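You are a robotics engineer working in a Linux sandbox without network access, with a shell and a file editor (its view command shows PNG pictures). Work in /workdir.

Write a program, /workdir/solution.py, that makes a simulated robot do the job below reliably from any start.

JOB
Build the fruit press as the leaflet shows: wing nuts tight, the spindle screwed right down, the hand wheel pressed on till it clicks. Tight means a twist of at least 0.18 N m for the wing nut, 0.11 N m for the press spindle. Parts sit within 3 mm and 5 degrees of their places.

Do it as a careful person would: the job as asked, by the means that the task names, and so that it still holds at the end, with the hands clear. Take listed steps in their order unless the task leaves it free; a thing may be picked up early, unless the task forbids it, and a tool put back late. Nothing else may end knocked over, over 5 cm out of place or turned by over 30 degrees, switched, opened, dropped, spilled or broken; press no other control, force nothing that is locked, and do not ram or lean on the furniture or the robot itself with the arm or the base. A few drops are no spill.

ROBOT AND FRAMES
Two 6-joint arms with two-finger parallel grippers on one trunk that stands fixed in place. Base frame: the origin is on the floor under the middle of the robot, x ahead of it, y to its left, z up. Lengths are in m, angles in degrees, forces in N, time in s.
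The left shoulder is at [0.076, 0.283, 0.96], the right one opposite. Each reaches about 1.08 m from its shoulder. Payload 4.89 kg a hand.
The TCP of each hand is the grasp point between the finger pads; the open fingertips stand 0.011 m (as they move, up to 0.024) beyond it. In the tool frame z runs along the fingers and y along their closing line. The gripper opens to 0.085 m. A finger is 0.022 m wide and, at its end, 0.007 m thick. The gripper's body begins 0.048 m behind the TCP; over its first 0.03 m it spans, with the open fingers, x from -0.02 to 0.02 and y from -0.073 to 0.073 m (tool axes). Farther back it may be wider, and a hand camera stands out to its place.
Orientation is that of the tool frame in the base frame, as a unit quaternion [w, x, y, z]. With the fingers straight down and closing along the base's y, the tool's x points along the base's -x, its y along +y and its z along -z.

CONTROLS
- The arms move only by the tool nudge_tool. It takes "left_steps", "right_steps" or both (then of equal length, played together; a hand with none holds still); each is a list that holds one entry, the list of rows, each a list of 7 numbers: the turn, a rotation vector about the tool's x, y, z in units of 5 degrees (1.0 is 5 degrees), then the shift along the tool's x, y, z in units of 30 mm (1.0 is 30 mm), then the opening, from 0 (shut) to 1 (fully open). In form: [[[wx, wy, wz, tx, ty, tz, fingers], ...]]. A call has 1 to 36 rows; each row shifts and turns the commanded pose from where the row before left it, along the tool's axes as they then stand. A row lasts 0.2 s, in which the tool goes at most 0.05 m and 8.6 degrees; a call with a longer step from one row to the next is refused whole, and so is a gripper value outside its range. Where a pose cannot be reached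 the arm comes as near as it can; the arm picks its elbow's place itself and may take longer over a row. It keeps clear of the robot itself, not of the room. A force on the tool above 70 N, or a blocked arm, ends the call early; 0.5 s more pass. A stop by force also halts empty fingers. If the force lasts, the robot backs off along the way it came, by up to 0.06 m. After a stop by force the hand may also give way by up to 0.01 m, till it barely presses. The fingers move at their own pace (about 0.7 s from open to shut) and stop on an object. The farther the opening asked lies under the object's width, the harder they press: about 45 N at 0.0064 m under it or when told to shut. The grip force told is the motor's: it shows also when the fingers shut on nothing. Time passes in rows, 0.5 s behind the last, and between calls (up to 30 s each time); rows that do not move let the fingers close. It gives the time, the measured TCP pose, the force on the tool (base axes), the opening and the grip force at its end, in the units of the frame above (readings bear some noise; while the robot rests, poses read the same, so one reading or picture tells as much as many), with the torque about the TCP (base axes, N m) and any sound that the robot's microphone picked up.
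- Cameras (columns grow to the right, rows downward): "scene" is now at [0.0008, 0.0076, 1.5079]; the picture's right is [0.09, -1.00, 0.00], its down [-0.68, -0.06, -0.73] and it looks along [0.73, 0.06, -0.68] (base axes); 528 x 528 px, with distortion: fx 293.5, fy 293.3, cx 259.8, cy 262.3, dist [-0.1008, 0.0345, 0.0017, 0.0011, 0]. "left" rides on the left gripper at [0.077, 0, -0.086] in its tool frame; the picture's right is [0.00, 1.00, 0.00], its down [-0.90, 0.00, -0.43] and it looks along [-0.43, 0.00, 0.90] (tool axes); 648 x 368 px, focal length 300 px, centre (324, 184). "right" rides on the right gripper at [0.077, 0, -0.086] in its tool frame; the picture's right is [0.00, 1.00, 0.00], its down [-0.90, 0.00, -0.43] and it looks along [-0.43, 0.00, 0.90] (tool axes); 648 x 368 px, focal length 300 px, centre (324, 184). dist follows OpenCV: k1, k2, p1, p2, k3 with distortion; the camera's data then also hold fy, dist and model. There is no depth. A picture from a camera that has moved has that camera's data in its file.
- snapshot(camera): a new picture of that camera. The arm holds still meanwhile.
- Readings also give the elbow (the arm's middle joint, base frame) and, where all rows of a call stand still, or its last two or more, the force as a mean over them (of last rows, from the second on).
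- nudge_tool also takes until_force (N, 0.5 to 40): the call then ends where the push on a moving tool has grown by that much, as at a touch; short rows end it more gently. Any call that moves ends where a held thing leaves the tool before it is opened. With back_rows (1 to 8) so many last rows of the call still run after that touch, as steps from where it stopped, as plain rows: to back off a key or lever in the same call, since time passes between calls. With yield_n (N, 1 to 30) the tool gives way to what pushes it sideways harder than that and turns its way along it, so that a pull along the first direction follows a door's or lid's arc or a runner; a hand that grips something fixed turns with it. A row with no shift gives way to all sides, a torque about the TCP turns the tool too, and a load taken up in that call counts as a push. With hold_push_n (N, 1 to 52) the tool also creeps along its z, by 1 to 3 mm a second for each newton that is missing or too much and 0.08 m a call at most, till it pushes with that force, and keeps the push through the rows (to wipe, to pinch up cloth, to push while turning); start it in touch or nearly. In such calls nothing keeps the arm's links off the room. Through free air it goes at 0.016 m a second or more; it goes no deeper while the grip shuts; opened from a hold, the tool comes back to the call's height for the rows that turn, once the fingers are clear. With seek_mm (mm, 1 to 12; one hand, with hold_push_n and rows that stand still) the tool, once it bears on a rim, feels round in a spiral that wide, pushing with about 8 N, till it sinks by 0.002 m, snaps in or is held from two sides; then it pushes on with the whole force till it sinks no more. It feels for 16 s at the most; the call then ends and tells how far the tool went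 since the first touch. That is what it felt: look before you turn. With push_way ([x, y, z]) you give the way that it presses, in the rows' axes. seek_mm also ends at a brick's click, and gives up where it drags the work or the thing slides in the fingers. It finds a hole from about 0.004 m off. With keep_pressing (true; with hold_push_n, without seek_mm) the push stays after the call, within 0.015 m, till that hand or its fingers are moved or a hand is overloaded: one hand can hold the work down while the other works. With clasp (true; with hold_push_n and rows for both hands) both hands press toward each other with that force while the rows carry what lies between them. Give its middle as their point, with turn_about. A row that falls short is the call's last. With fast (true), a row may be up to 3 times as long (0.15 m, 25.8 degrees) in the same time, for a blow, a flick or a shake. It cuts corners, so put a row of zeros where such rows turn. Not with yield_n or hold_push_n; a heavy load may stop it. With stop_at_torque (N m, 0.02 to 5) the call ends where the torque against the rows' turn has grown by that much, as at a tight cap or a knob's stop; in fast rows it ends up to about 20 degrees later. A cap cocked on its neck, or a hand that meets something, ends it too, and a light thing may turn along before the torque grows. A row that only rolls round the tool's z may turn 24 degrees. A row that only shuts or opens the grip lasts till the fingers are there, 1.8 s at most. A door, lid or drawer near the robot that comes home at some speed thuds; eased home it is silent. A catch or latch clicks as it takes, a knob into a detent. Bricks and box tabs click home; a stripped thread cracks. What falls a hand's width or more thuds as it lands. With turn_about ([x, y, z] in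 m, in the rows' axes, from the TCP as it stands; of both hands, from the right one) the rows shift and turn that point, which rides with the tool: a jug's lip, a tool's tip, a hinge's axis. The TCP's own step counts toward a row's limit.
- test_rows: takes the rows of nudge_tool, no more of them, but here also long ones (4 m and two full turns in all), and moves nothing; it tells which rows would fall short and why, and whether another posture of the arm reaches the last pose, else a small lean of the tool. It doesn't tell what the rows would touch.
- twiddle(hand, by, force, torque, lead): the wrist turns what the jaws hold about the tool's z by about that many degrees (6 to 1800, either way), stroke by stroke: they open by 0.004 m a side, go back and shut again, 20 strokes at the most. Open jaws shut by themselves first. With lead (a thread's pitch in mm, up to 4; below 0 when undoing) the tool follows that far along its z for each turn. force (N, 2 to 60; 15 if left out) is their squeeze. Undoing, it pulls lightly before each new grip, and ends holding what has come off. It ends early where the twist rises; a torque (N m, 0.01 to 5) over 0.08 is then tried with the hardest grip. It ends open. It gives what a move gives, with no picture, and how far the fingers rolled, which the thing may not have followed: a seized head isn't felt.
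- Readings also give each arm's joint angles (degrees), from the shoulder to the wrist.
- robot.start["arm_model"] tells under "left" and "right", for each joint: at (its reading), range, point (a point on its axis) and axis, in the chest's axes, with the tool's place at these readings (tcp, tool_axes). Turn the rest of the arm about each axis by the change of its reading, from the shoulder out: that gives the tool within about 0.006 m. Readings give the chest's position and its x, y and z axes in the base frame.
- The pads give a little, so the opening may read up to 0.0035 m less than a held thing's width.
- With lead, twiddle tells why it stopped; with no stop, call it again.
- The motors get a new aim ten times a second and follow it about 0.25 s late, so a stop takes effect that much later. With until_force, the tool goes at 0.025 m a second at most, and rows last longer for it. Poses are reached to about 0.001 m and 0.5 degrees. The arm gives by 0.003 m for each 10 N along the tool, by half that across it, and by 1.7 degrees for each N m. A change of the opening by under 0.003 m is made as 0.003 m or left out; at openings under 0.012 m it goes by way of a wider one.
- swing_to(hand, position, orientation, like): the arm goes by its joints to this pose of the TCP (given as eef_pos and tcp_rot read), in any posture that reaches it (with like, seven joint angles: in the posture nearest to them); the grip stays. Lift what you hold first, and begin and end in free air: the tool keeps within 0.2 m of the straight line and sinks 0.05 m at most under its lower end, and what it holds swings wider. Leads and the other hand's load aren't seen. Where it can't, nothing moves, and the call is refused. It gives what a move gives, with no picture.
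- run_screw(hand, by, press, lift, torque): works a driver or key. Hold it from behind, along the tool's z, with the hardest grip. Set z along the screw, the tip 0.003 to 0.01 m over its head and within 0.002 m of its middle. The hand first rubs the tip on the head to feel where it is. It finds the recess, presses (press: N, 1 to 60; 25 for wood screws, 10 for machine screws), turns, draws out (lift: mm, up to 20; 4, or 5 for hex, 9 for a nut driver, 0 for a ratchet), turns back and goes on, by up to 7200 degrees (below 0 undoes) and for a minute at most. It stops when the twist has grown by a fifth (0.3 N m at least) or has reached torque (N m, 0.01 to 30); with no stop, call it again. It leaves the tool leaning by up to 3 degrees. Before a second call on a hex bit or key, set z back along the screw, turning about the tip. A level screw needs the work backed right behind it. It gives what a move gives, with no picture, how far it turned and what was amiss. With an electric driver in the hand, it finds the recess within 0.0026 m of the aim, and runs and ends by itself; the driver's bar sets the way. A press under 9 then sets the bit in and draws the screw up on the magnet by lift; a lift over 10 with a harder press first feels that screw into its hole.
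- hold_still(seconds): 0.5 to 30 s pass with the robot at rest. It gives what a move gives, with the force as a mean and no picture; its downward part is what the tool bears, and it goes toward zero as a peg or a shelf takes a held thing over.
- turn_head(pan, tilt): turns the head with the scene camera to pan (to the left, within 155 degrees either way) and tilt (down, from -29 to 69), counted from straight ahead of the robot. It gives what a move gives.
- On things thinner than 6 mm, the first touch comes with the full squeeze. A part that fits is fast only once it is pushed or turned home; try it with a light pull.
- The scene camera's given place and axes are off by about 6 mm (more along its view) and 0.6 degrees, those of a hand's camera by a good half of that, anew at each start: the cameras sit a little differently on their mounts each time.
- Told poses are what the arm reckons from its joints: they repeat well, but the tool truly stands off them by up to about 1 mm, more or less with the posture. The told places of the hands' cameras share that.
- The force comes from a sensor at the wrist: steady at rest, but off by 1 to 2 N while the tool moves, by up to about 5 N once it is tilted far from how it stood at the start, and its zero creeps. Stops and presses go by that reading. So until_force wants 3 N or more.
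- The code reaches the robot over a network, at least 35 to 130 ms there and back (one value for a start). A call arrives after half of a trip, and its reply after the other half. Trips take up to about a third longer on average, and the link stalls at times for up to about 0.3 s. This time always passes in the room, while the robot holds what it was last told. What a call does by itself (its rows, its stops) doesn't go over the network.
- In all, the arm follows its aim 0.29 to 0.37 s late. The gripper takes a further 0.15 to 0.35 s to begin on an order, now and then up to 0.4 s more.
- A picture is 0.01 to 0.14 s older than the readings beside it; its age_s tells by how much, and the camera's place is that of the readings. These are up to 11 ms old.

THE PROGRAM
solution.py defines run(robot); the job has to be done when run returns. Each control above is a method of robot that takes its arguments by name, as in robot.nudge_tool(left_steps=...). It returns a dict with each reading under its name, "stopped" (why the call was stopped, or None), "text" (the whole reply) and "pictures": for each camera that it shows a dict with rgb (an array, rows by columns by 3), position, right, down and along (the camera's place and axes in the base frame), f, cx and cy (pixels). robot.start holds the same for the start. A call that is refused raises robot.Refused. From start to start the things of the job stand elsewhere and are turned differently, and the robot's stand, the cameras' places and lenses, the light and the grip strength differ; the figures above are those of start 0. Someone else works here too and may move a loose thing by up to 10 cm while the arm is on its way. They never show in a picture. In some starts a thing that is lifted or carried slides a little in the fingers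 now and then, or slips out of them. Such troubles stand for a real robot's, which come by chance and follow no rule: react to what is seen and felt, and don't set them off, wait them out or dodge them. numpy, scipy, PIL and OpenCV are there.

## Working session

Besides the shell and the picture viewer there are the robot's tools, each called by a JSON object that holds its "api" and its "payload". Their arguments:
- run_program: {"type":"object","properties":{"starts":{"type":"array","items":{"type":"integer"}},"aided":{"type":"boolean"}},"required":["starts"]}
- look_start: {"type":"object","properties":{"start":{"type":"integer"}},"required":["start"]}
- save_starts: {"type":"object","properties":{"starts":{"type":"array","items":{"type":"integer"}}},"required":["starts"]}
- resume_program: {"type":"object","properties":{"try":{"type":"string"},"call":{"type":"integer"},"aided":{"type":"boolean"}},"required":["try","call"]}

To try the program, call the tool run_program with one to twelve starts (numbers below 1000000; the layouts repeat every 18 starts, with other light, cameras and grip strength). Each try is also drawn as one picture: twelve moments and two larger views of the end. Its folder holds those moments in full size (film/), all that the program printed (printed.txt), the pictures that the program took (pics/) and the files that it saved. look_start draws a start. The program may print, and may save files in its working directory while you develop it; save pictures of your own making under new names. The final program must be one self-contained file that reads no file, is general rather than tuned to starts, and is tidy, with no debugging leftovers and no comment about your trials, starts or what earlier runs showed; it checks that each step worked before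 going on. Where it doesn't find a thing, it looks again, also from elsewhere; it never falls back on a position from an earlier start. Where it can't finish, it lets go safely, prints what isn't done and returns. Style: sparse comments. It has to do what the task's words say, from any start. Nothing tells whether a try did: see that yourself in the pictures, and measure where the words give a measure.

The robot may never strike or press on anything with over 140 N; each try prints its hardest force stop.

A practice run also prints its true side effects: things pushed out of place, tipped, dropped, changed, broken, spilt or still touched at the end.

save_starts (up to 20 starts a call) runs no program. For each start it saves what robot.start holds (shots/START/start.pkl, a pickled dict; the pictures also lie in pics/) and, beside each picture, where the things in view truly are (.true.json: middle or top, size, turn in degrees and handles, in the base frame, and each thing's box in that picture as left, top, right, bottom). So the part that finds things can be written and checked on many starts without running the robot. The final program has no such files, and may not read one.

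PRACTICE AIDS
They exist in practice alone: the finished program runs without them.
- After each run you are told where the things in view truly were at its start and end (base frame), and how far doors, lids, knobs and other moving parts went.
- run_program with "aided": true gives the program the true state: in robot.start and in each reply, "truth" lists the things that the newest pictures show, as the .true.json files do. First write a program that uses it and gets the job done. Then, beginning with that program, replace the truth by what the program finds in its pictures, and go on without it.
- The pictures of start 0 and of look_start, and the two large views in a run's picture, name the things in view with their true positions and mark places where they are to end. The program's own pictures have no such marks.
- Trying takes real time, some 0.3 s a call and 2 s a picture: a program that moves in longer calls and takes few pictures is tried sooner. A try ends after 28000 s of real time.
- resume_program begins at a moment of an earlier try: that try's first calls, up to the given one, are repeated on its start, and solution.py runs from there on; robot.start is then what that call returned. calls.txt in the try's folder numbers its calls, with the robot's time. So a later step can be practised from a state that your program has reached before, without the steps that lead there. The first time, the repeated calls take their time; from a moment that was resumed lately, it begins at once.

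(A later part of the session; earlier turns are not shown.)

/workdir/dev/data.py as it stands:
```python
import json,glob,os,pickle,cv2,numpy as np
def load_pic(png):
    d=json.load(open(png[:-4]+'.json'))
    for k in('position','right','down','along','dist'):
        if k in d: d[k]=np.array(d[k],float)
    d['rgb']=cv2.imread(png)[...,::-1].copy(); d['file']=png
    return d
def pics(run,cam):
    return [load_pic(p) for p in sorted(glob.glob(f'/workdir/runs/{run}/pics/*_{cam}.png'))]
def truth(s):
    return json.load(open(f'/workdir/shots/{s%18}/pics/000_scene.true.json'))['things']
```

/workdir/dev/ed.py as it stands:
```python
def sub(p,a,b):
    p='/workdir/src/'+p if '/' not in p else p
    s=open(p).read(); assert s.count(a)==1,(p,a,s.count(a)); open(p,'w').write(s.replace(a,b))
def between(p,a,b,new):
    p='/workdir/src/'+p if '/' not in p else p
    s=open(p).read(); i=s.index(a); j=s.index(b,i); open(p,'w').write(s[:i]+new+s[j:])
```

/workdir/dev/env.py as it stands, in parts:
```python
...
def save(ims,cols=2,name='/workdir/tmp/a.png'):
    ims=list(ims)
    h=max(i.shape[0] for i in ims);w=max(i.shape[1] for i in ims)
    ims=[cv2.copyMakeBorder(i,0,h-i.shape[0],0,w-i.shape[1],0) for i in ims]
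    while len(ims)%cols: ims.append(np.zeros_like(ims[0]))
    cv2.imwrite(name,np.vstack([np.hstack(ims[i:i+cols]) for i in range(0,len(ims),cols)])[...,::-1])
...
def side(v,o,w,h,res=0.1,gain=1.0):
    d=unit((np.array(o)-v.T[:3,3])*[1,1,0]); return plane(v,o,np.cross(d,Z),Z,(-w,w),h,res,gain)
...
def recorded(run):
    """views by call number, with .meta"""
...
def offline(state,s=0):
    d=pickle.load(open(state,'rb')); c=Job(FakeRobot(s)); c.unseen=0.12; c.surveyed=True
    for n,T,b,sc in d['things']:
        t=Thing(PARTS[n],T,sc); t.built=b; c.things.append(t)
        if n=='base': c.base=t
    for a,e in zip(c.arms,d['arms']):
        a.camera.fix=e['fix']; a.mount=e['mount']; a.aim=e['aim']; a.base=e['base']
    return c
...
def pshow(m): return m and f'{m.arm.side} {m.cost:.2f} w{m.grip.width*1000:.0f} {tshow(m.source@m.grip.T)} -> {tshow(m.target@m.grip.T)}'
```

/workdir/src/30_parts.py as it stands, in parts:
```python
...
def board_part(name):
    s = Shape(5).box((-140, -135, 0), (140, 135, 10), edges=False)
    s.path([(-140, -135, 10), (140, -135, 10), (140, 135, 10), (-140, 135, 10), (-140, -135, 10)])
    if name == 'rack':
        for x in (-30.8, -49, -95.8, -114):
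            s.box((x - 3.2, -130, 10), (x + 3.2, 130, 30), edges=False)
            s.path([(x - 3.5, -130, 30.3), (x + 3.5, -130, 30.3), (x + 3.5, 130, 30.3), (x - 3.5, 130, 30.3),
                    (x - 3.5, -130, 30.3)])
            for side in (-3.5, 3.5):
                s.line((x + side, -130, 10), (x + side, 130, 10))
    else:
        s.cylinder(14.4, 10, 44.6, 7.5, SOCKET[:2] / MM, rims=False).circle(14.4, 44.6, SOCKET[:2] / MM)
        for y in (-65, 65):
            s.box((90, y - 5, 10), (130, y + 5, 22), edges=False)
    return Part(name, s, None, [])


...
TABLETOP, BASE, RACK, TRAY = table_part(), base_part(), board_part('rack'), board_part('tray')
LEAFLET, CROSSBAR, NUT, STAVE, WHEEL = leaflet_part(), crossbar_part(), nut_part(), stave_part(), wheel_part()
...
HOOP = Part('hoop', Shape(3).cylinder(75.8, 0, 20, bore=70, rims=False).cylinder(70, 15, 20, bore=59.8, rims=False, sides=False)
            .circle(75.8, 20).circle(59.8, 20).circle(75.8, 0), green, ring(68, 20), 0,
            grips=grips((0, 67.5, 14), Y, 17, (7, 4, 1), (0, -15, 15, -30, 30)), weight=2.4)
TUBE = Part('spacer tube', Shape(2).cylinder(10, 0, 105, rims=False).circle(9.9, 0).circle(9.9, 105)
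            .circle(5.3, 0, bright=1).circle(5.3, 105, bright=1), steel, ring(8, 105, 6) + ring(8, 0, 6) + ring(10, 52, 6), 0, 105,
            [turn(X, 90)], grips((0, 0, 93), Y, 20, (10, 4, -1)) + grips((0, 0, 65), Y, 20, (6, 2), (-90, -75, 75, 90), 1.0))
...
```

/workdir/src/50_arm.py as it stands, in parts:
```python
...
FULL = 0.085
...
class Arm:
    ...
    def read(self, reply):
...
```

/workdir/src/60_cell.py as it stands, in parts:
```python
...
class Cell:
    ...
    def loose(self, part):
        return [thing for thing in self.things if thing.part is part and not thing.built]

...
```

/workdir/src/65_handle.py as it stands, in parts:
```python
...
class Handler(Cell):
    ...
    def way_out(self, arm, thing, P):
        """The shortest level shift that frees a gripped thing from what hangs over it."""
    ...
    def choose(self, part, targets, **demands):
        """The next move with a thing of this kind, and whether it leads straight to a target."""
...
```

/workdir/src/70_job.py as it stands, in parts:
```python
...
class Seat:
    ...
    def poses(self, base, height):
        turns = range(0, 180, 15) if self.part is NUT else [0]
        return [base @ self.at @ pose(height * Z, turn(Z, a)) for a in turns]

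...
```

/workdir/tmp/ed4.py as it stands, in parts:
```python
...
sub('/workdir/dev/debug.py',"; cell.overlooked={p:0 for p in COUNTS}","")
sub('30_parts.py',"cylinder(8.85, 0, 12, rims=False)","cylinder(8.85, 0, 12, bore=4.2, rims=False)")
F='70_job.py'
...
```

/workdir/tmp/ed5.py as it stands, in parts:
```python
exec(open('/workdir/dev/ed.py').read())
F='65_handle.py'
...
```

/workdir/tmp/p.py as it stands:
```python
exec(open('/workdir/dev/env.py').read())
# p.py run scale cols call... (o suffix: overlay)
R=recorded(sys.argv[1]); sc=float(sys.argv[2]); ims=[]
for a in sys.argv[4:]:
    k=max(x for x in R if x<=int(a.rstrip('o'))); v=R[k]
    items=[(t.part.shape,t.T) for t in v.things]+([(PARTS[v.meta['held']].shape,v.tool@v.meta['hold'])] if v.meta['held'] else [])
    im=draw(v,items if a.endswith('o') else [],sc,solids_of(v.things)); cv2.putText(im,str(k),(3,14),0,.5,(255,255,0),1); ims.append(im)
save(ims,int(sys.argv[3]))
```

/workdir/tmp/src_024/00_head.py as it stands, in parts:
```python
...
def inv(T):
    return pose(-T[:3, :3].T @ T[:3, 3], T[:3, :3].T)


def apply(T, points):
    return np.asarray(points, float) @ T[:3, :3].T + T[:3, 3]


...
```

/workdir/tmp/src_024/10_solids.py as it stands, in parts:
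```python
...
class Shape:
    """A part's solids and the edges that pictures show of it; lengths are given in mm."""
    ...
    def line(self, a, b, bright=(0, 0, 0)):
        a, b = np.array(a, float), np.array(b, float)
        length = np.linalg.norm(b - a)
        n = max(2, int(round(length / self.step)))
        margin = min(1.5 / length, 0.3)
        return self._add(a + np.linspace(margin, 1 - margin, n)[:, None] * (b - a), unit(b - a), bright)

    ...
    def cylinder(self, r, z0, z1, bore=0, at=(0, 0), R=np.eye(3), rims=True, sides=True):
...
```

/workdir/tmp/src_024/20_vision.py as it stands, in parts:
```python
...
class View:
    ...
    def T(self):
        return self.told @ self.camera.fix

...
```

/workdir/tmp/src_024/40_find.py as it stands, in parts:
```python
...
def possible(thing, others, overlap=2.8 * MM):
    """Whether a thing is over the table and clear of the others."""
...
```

```bash
cd /workdir; grep -vE "trim|resync" runs/025_start5/log.txt | cut -c1-210 | head -40; echo ...; grep -E "TRUE|TROUBLE|NOT SEAT|twiddle|HEARD|cpu" runs/025_start5/log.txt | cut -c1-260
```

```text
0 #301 checkpoint survey --------------------
0 #301 clearing spacer tube
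749 #303   refit spacer tube 0.68 0.69 | 0.77 0.77 [ 0.09 -0.19  0.  ] [-0.02 -0.01 -0.  ] [ 0.3  -0.23 -0.01] [-0.04 -0.13 -0.02]
749 #303   newest 0.69 n165 true-est [ 0.4 -0.5  0.2] tilt 0 vs 0.1
753 #305   refit spacer tube 0.69 0.70 | 0.78 0.78 [ 0.01  0.02 -0.01] [-0.02 -0.04 -0.  ] [0.18 0.02 0.03] [-0.03 -0.18 -0.02]
753 #305   newest 0.71 n165 true-est [ 0.4 -0.5  0.3] tilt 0 vs 0.1
760 #308   shut 20.0 [ 0.  -0.3  0.1] [0.05 0.01 0.01] [-0.53 -0.25  0.92] [-0.19 -0.07  0.22]
763 #309   lifted 20.0 False [-0.1  0.2 -1.4] [-0.01  0.01 -0.03]
763 #310   hold 0.53 | 0.65 0.65 0.65 n165 [-0.08  0.26  0.24] [-0.13  0.14  0.  ] true-est [-0.5 -0.4  1.3] tilt 0 vs 0.2
774 #313   hold 0.65 | 0.74 0.74 0.74 n165 [-0.17  0.1   0.06] [-0.08 -0.01  0.  ] true-est [185.9 111.1 -20.5] tilt 0 vs 0.2
779 #316   bring [-0.23 -0.27  0.55] [-0.12 -0.04  0.18]
781 #317   sink 5 3 True [ 0.7 -1.1  0.4] [0.17 0.07 0.01] z -0.7
785 #319 plan stave stage left 6.64 w33 [970.0 312.1 777.4] y-38.7 t9.2 -> [749.8 -59.4 768.0] y180.0 t10.0
799 #321   refit stave 0.83 0.81 | 0.89 0.86 [-0.1  -0.42  0.  ] [-0.   -0.01 -0.23] [-0.22 -0.62  0.12] [-0.05 -0.12 -0.51]
799 #321   newest 0.81 n104 true-est [ 0.8 -0.2  0.7] tilt 90 vs 88.9
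803 #323   refit stave 0.82 0.84 | 0.90 0.91 [ 0.08 -0.17  0.02] [-0.01 -0.01 -0.15] [ 0.06 -0.21  0.31] [-0.12 -0.25 -0.21]
803 #323   newest 0.87 n115 true-est [ 0.6 -0.2  0.7] tilt 90 vs 88.9
807 #324 TROUBLE Mishap('the fingers met something on their way to the stave')
853 #350   found 0 rack [861.3 383.2 739.3] y-2.2 t0.2 0.73
853 #350   found 0 leaflet [1054.2 391.0 742.5] y-4.8 t1.2 0.69
853 #350   found 0 hoop [921.1 425.7 749.6] y0.0 t0.2 0.72
853 #350   found 0 spacer tube [882.5 292.6 749.5] y-0.0 t0.3 0.61
853 #350   found 0 spacer tube [697.4 181.1 739.2] y0.0 t0.1 0.59
853 #350   found 1 stave [1011.0 277.4 754.6] y159.9 t89.7 0.75
880 #358   confirm stave [1011.1 277.2 754.4] y157.8 t89.8 0.70 true-est [ 0.6 -0.4  0.4] tilt 90 vs 89.8
880 #358   found 1 stave [1031.5 303.1 754.2] y77.6 t89.7 0.31
880 #358 plan stave stage left 6.40 w33 [954.1 324.2 776.1] y140.5 t0.2 -> [716.8 -59.4 766.5] y180.0 t0.0
893 #360   refit stave 0.77 0.78 | 0.82 0.83 [-0.29  0.14 -0.03] [0.   0.   0.01] [-0.3   0.16 -0.11] [0.06 0.1  0.03]
893 #360   newest 0.77 n123 true-est [ 0.9 -0.5  0.4] tilt 90 vs 89.8
897 #362   refit stave 0.78 0.78 | 0.85 0.85 [ 0.13  0.06 -0.08] [0.03 0.04 0.04] [ 0.13  0.1  -0.26] [0.23 0.18 0.06]
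897 #362   newest 0.81 n123 true-est [ 0.7 -0.5  0.5] tilt 90 vs 89.8
904 #365   shut 32.8 [0.5 0.1 0.2] [-0.03  0.08  0.  ] [ 0.73 -0.24 -0.02] [-0.04 -0.38 -0.3 ]
908 #366   lifted 32.8 False [ 0.2 -0.1 -0.4] [ 0.02  0.03 -0.03]
908 #367   hold 0.70 | 0.81 0.81 0.81 n123 [-0.66  0.07  0.39] [ 0.05  0.4  -0.06] true-est [0.  0.5 0.2] tilt 90 vs 89.3
924 #370   hold 0.62 | 0.75 0.76 0.75 n123 [-0.1   0.05  0.45] [0.01 0.19 0.09] true-est [-0.8 -0.7  0.4] tilt 91 vs 89.9
926 #371   bring [0.44 0.36 0.47] [-0.17 -0.11  0.26]
929 #372   sink 5 3 True [-0.5 -1.6  0.4] [ 0.25 -0.05  0.03] z 4.6
933 #374 plan stave stage left 3.26 w33 [691.1 -59.4 766.5] y-0.0 t50.0 -> [724.6 -48.7 839.4] y150.0 t40.0
944 #377   refit stave 0.58 0.69 | 0.72 0.76 [-1.05 -0.66 -0.08] [ 0.01 -0.03 -0.15] [-1.93 -0.9  -0.26] [ 0.02  0.17 -0.36]
944 #377   newest 0.69 n124 true-est [ 0.8 -0.   0.1] tilt 90 vs 90.0
...
807 #324 TROUBLE Mishap('the fingers met something on their way to the stave')
1104 #442   TRUE base [ 1.7  1.2 -0.1] | pulp strainer [-1.5  0.  73. ] t0 | pressing plate [ -1.5  -1.  111. ] t0
1156 #463   TRUE base [ 0.7 -0.4  0.2] | pulp strainer [-1.5  0.  73. ] t0 | pressing plate [ -1.5  -1.  111. ] t0 | top hoop [ -0.5   0.  129. ] t0
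1208 #485   TRUE base [ 1.  -0.2  0.1] | pulp strainer [-1.5  0.  73. ] t0 | pressing plate [ -1.5  -1.  111. ] t0 | top hoop [ -0.5   0.  129. ] t0
1259 #506   TRUE base [ 0.7 -0.6  0.2] | pulp strainer [-1.5  0.  73. ] t0 | pressing plate [ -1.5  -1.  111. ] t0 | top hoop [ -0.5   0.  129. ] t0
1313 #528   TRUE base [ 0.7 -0.6  0.2] | pulp strainer [-1.5  0.  73. ] t0 | pressing plate [ -1.5  -1.  111. ] t0 | top hoop [ -0.5   0.  129. ] t0 | crossbar [ -0.5   0.  171. ] t0
1510 #629   TRUE base [ 1.3  1.  -0.1] | pulp strainer [-0.5  0.  73. ] t0 | pressing plate [ -0.5  -1.  111. ] t0 | top hoop [  0.5  -1.  129. ] t0 | crossbar [  0.5   0.  171. ] t0
1769 #750   TRUE base [-0.1 -0.6  0.2] | pulp strainer [-0.5  0.  73. ] t0 | pressing plate [ -1.5  -1.  111. ] t0 | top hoop [  0.5   0.  129. ] t0 | crossbar [  0.5   0.  171. ] t0
1921 #785   twiddle ['fingers rolled: 1050.0', 'strokes: 7'] [ 0.5 -1.  -1.6] [  0.69   0.45 -11.3 ] [   0.31   -0.04 -149.91]
1975 #788   twiddle ['fingers rolled: 376.0', 'strokes: 6', 'stopped: the twist at the wrist rose to the torque asked for'] [ 1.1 -1.6 -1.3] [-0.6  -0.21 -2.72] [ 0.08 -0.39 83.27]
1977 #790   TRUE base [ 0.  -0.4  0.2] | pulp strainer [-0.5  0.  73. ] t0 | pressing plate [ -1.5  -1.  111. ] t0 | top hoop [  0.5   0.  129. ] t0 | crossbar [  0.5   0.  171. ] t0
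2058 #822   HEARD ['heard: snap']
2062 #825   TRUE base [-0.2 -0.5  0.2] | pulp strainer [-0.5  0.  73. ] t0 | pressing plate [ -1.5  -1.  111. ] t0 | top hoop [  0.5   0.  129. ] t0 | crossbar [  0.5   0.  171. ] t0
2069 #827 cpu 53.080754286
```

View /workdir/runs/025_start5/film.png

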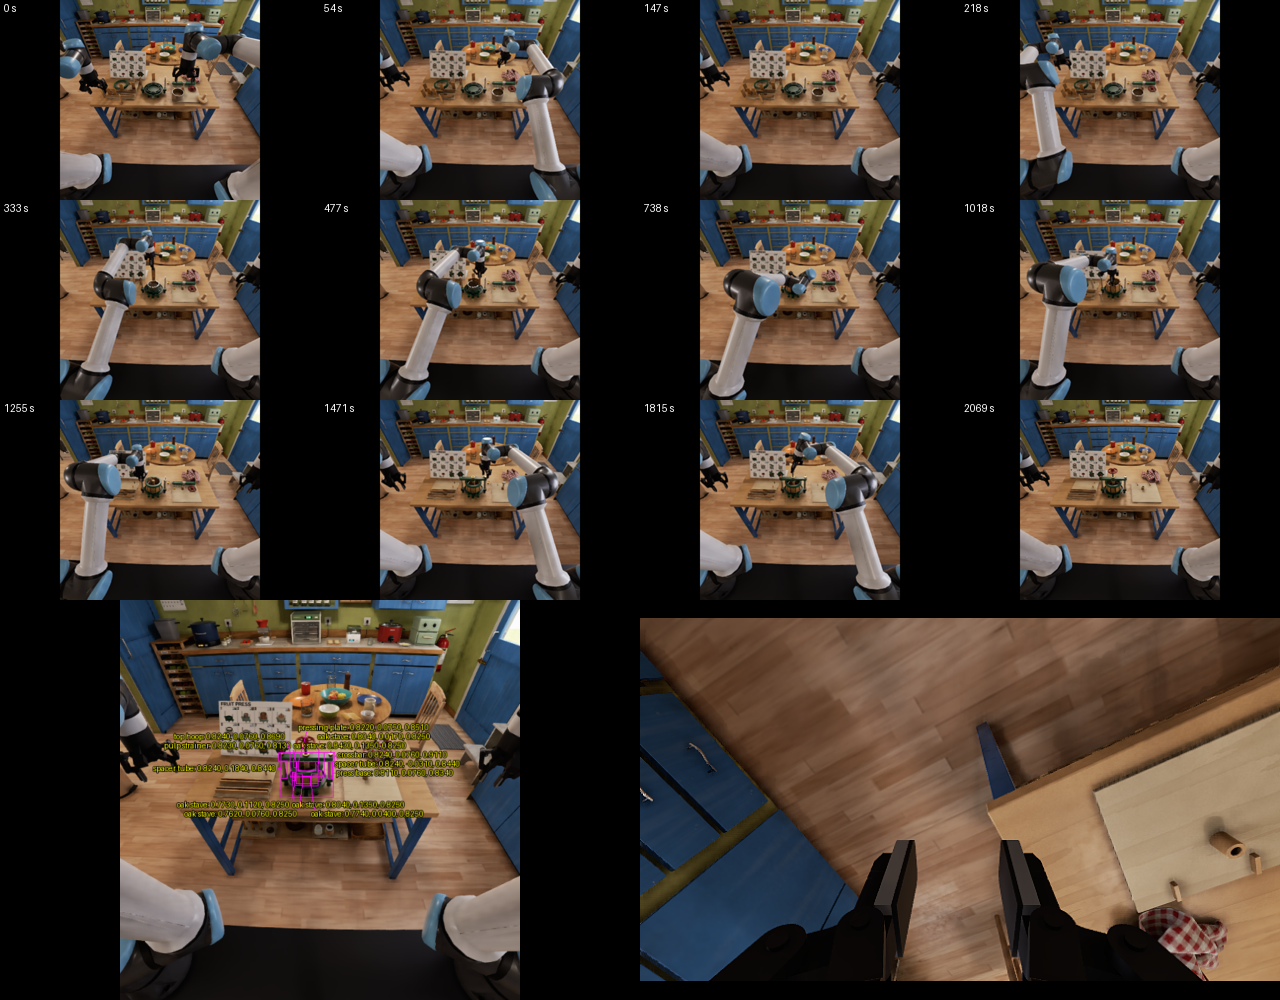

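```bash
cd /workdir; awk '$1>=785 && $1<=812' runs/025_start5/log.txt | cut -c1-250; grep -nE "^ *(32[0-5])\b" runs/025_start5/calls.txt | cut -c1-300; cat runs/02[35]_*/log.txt | grep "met something\|resync" | grep -B1 "met something" | cut -c1-220
```

```text
785 #319 plan stave stage left 6.64 w33 [970.0 312.1 777.4] y-38.7 t9.2 -> [749.8 -59.4 768.0] y180.0 t10.0
799 #320    trim left [-0.34 -1.02  0.3 ] [ 0.12 -0.13 -0.12]
799 #321   refit stave 0.83 0.81 | 0.89 0.86 [-0.1  -0.42  0.  ] [-0.   -0.01 -0.23] [-0.22 -0.62  0.12] [-0.05 -0.12 -0.51]
799 #321   newest 0.81 n104 true-est [ 0.8 -0.2  0.7] tilt 90 vs 88.9
803 #323   refit stave 0.82 0.84 | 0.90 0.91 [ 0.08 -0.17  0.02] [-0.01 -0.01 -0.15] [ 0.06 -0.21  0.31] [-0.12 -0.25 -0.21]
803 #323   newest 0.87 n115 true-est [ 0.6 -0.2  0.7] tilt 90 vs 88.9
807 #324    resync left [-0.86  2.3  14.18] [-0.04  0.07  0.13] stopped in row 14 (left hand): the force on the tool changed by as much as was asked; the comma [-0.3 -1.7  1.3]
807 #324 TROUBLE Mishap('the fingers met something on their way to the stave')
320:320 799.2 s nudge_tool
321:321 799.3 s snapshot
322:322 803.2 s nudge_tool
323:323 803.3 s snapshot
324:324 806.6 s nudge_tool
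325:325 807.5 s nudge_tool
865 #339    resync right [ 2.81  0.18 17.86] [-0.08 -0.01  0.23] stopped in row 13 (right hand): the force on the tool changed by as much as was asked; the comm [ 0.  -0.6  1.2]
865 #339 TROUBLE Mishap('the fingers met something on their way to the plate')
--
841 #336    resync left [-0.72  7.75 24.24] [ 0.54  0.06 -0.42] stopped in row 10 (left hand): the force on the tool changed by as much as was asked; the comma [-0.8  0.4  2.5]
841 #336 TROUBLE Mishap('the fingers met something on their way to the stave')
--
807 #324    resync left [-0.86  2.3  14.18] [-0.04  0.07  0.13] stopped in row 14 (left hand): the force on the tool changed by as much as was asked; the comma [-0.3 -1.7  1.3]
807 #324 TROUBLE Mishap('the fingers met something on their way to the stave')
```

```bash
cd /workdir; python tmp/p.py 025_start5 1.3 2 321o 323o 360o 362o
```

```text
(no output)
```

View /workdir/tmp/a.png

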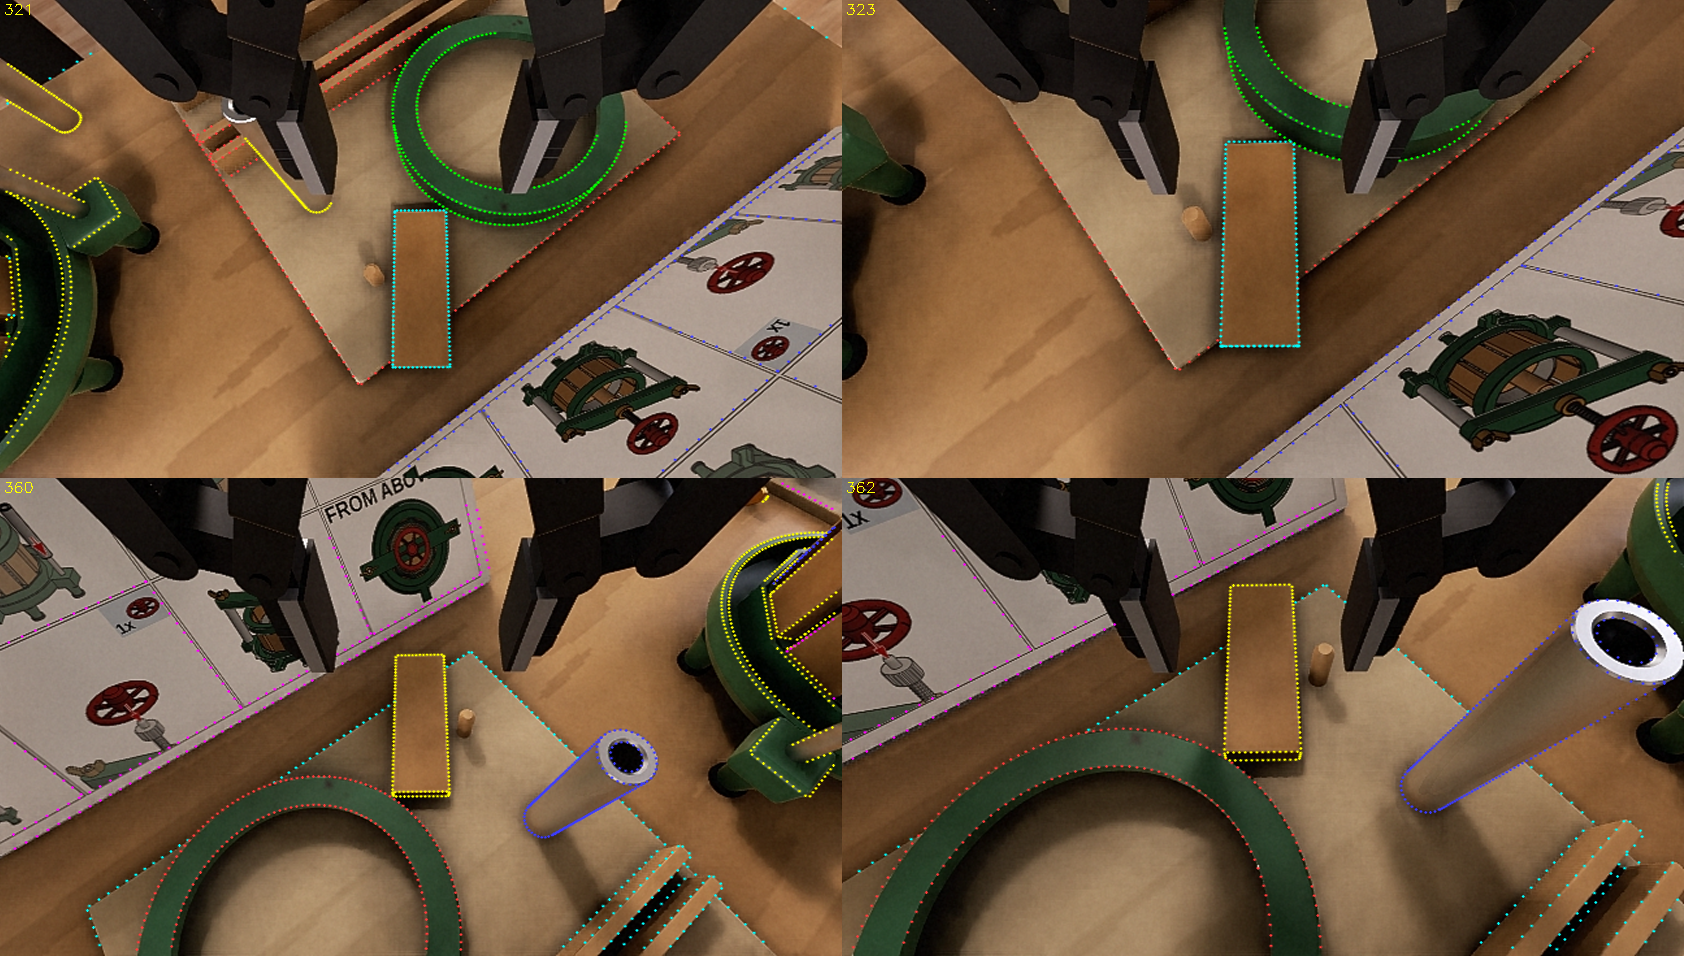

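```bash
cd /workdir; cat > tmp/t3.py <<'EOF'
exec(open('/workdir/dev/env.py').read())
for s in (0,1,2,3,4,5,7,8):
    c=offline(f'/workdir/runs/023_start{s}/state_survey.pkl',s); r=c.loose(RACK)[0]; t=c.loose(TRAY)[0]
    print(s,[(apply(inv(r.T),x.T[:3,3])*1000).round(1)[:2].tolist() for x in c.loose(TUBE)+c.loose(HOOP)],[(apply(inv(t.T),x.T[:3,3])*1000).round(0)[:2].tolist() for x in c.loose(NUT)+c.loose(WHEEL)])
R=recorded('025_start5'); v=R[362]; w=R[323]
rack=[t for t in v.things if t.part is RACK][0]
ims=[]
for k in (321,323,360,362):
    v=R[k]; ims.append(side(v,apply(rack.T,[.095,-.088,0]),20,(0,50),0.15,1.3))
save(ims,4)
EOF
python tmp/t3.py
```

```text
0 [[25.4, -89.8], [95.2, -90.0], [58.0, 45.1]] [[169.0, 68.0], [12.0, 100.0], [35.0, -75.0]]
1 [[25.3, -90.0], [95.6, -89.8], [58.0, 45.0]] [[30.0, 81.0], [35.0, -75.0]]
2 [[95.7, -88.9], [24.8, -88.7], [58.2, 45.1]] [[57.0, 100.0], [12.0, 100.0], [35.0, -75.0]]
3 [[94.8, -89.4], [24.5, -89.6], [58.0, 45.2]] [[57.0, 101.0], [-29.0, 70.0], [35.0, -75.0]]
4 [[24.8, -90.1], [95.0, -90.2], [58.3, 45.0]] [[57.0, 100.0], [12.0, 100.0], [35.0, -75.0]]
5 [[95.1, -89.7], [24.9, -90.1], [58.0, 45.0]] [[135.0, 163.0], [39.0, 105.0], [35.0, -74.0]]
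7 [[24.9, -89.7], [95.3, -89.7], [57.9, 45.1]] [[11.0, 100.0], [57.0, 100.0], [34.0, -75.0]]
8 [[25.3, -90.1], [95.5, -90.2], [57.9, 44.9]] [[12.0, 114.0], [162.0, 136.0], [35.0, -75.0]]
```

View /workdir/tmp/a.png

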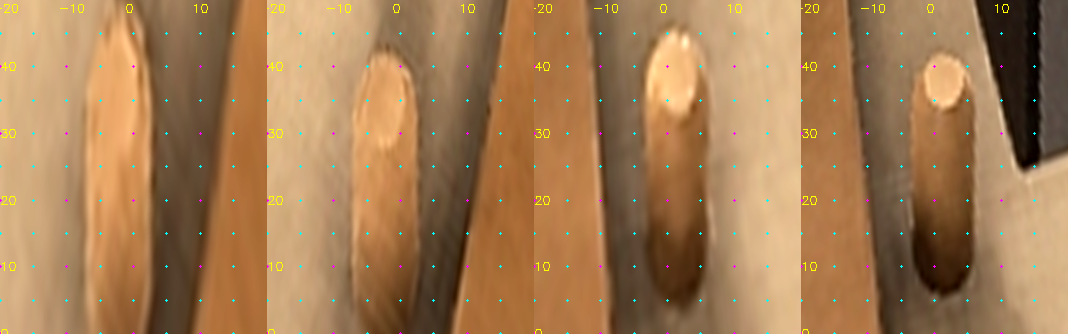

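```bash
cd /workdir; python - <<'EOF'
exec(open('/workdir/dev/ed.py').read())
F='30_parts.py'
sub(F,"""                s.line((x + side, -130, 10), (x + side, 130, 10))
""","""                s.line((x + side, -130, 10), (x + side, 130, 10))
        for x in (25, 95):
            s.cylinder(4.7, 10, 38, at=(x, -90), rims=False, sides=False)
""")
sub(F,"Shape(2).cylinder(10, 0, 105, rims=False)","Shape(2).cylinder(10, 0, 105, bore=5.3, rims=False)")
EOF
cat > tmp/t4.py <<'EOF'
exec(open('/workdir/dev/env.py').read())
for s in (0,2,5):
    c=offline(f'/workdir/runs/023_start{s}/state_survey.pkl',s); c.busy=c.left; c.left.width=c.right.width=FULL
    for t in c.loose(TUBE): print(possible(t,[x for x in c.things if x is not t]))
    seat=c.seats[13]; m,d=c.choose(TUBE,seat.poses(c.base.T,seat.rest),entry=seat.mouth-seat.rest,grips=None); print(pshow(m),d)
    a=m.arm; a.T=m.source@m.grip.T; a.width=.02; print(c.way_out(a,m.thing,m.source))
EOF
python tmp/t4.py; python dev/build.py tmp/full.py
```

```text
True
True
left 0.70 w20 [887 272 856] y-120 t20 -> [845 -42 898] y-61 t20 True
[0. 0. 0.]
True
True
left 0.48 w20 [895 392 857] y-165 t10 -> [841 56 898] y-73 t10 True
[0. 0. 0.]
True
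True
left 0.61 w20 [885 292 856] y-180 t10 -> [822 -30 898] y-45 t10 True
[0. 0. 0.]
2071 lines
```

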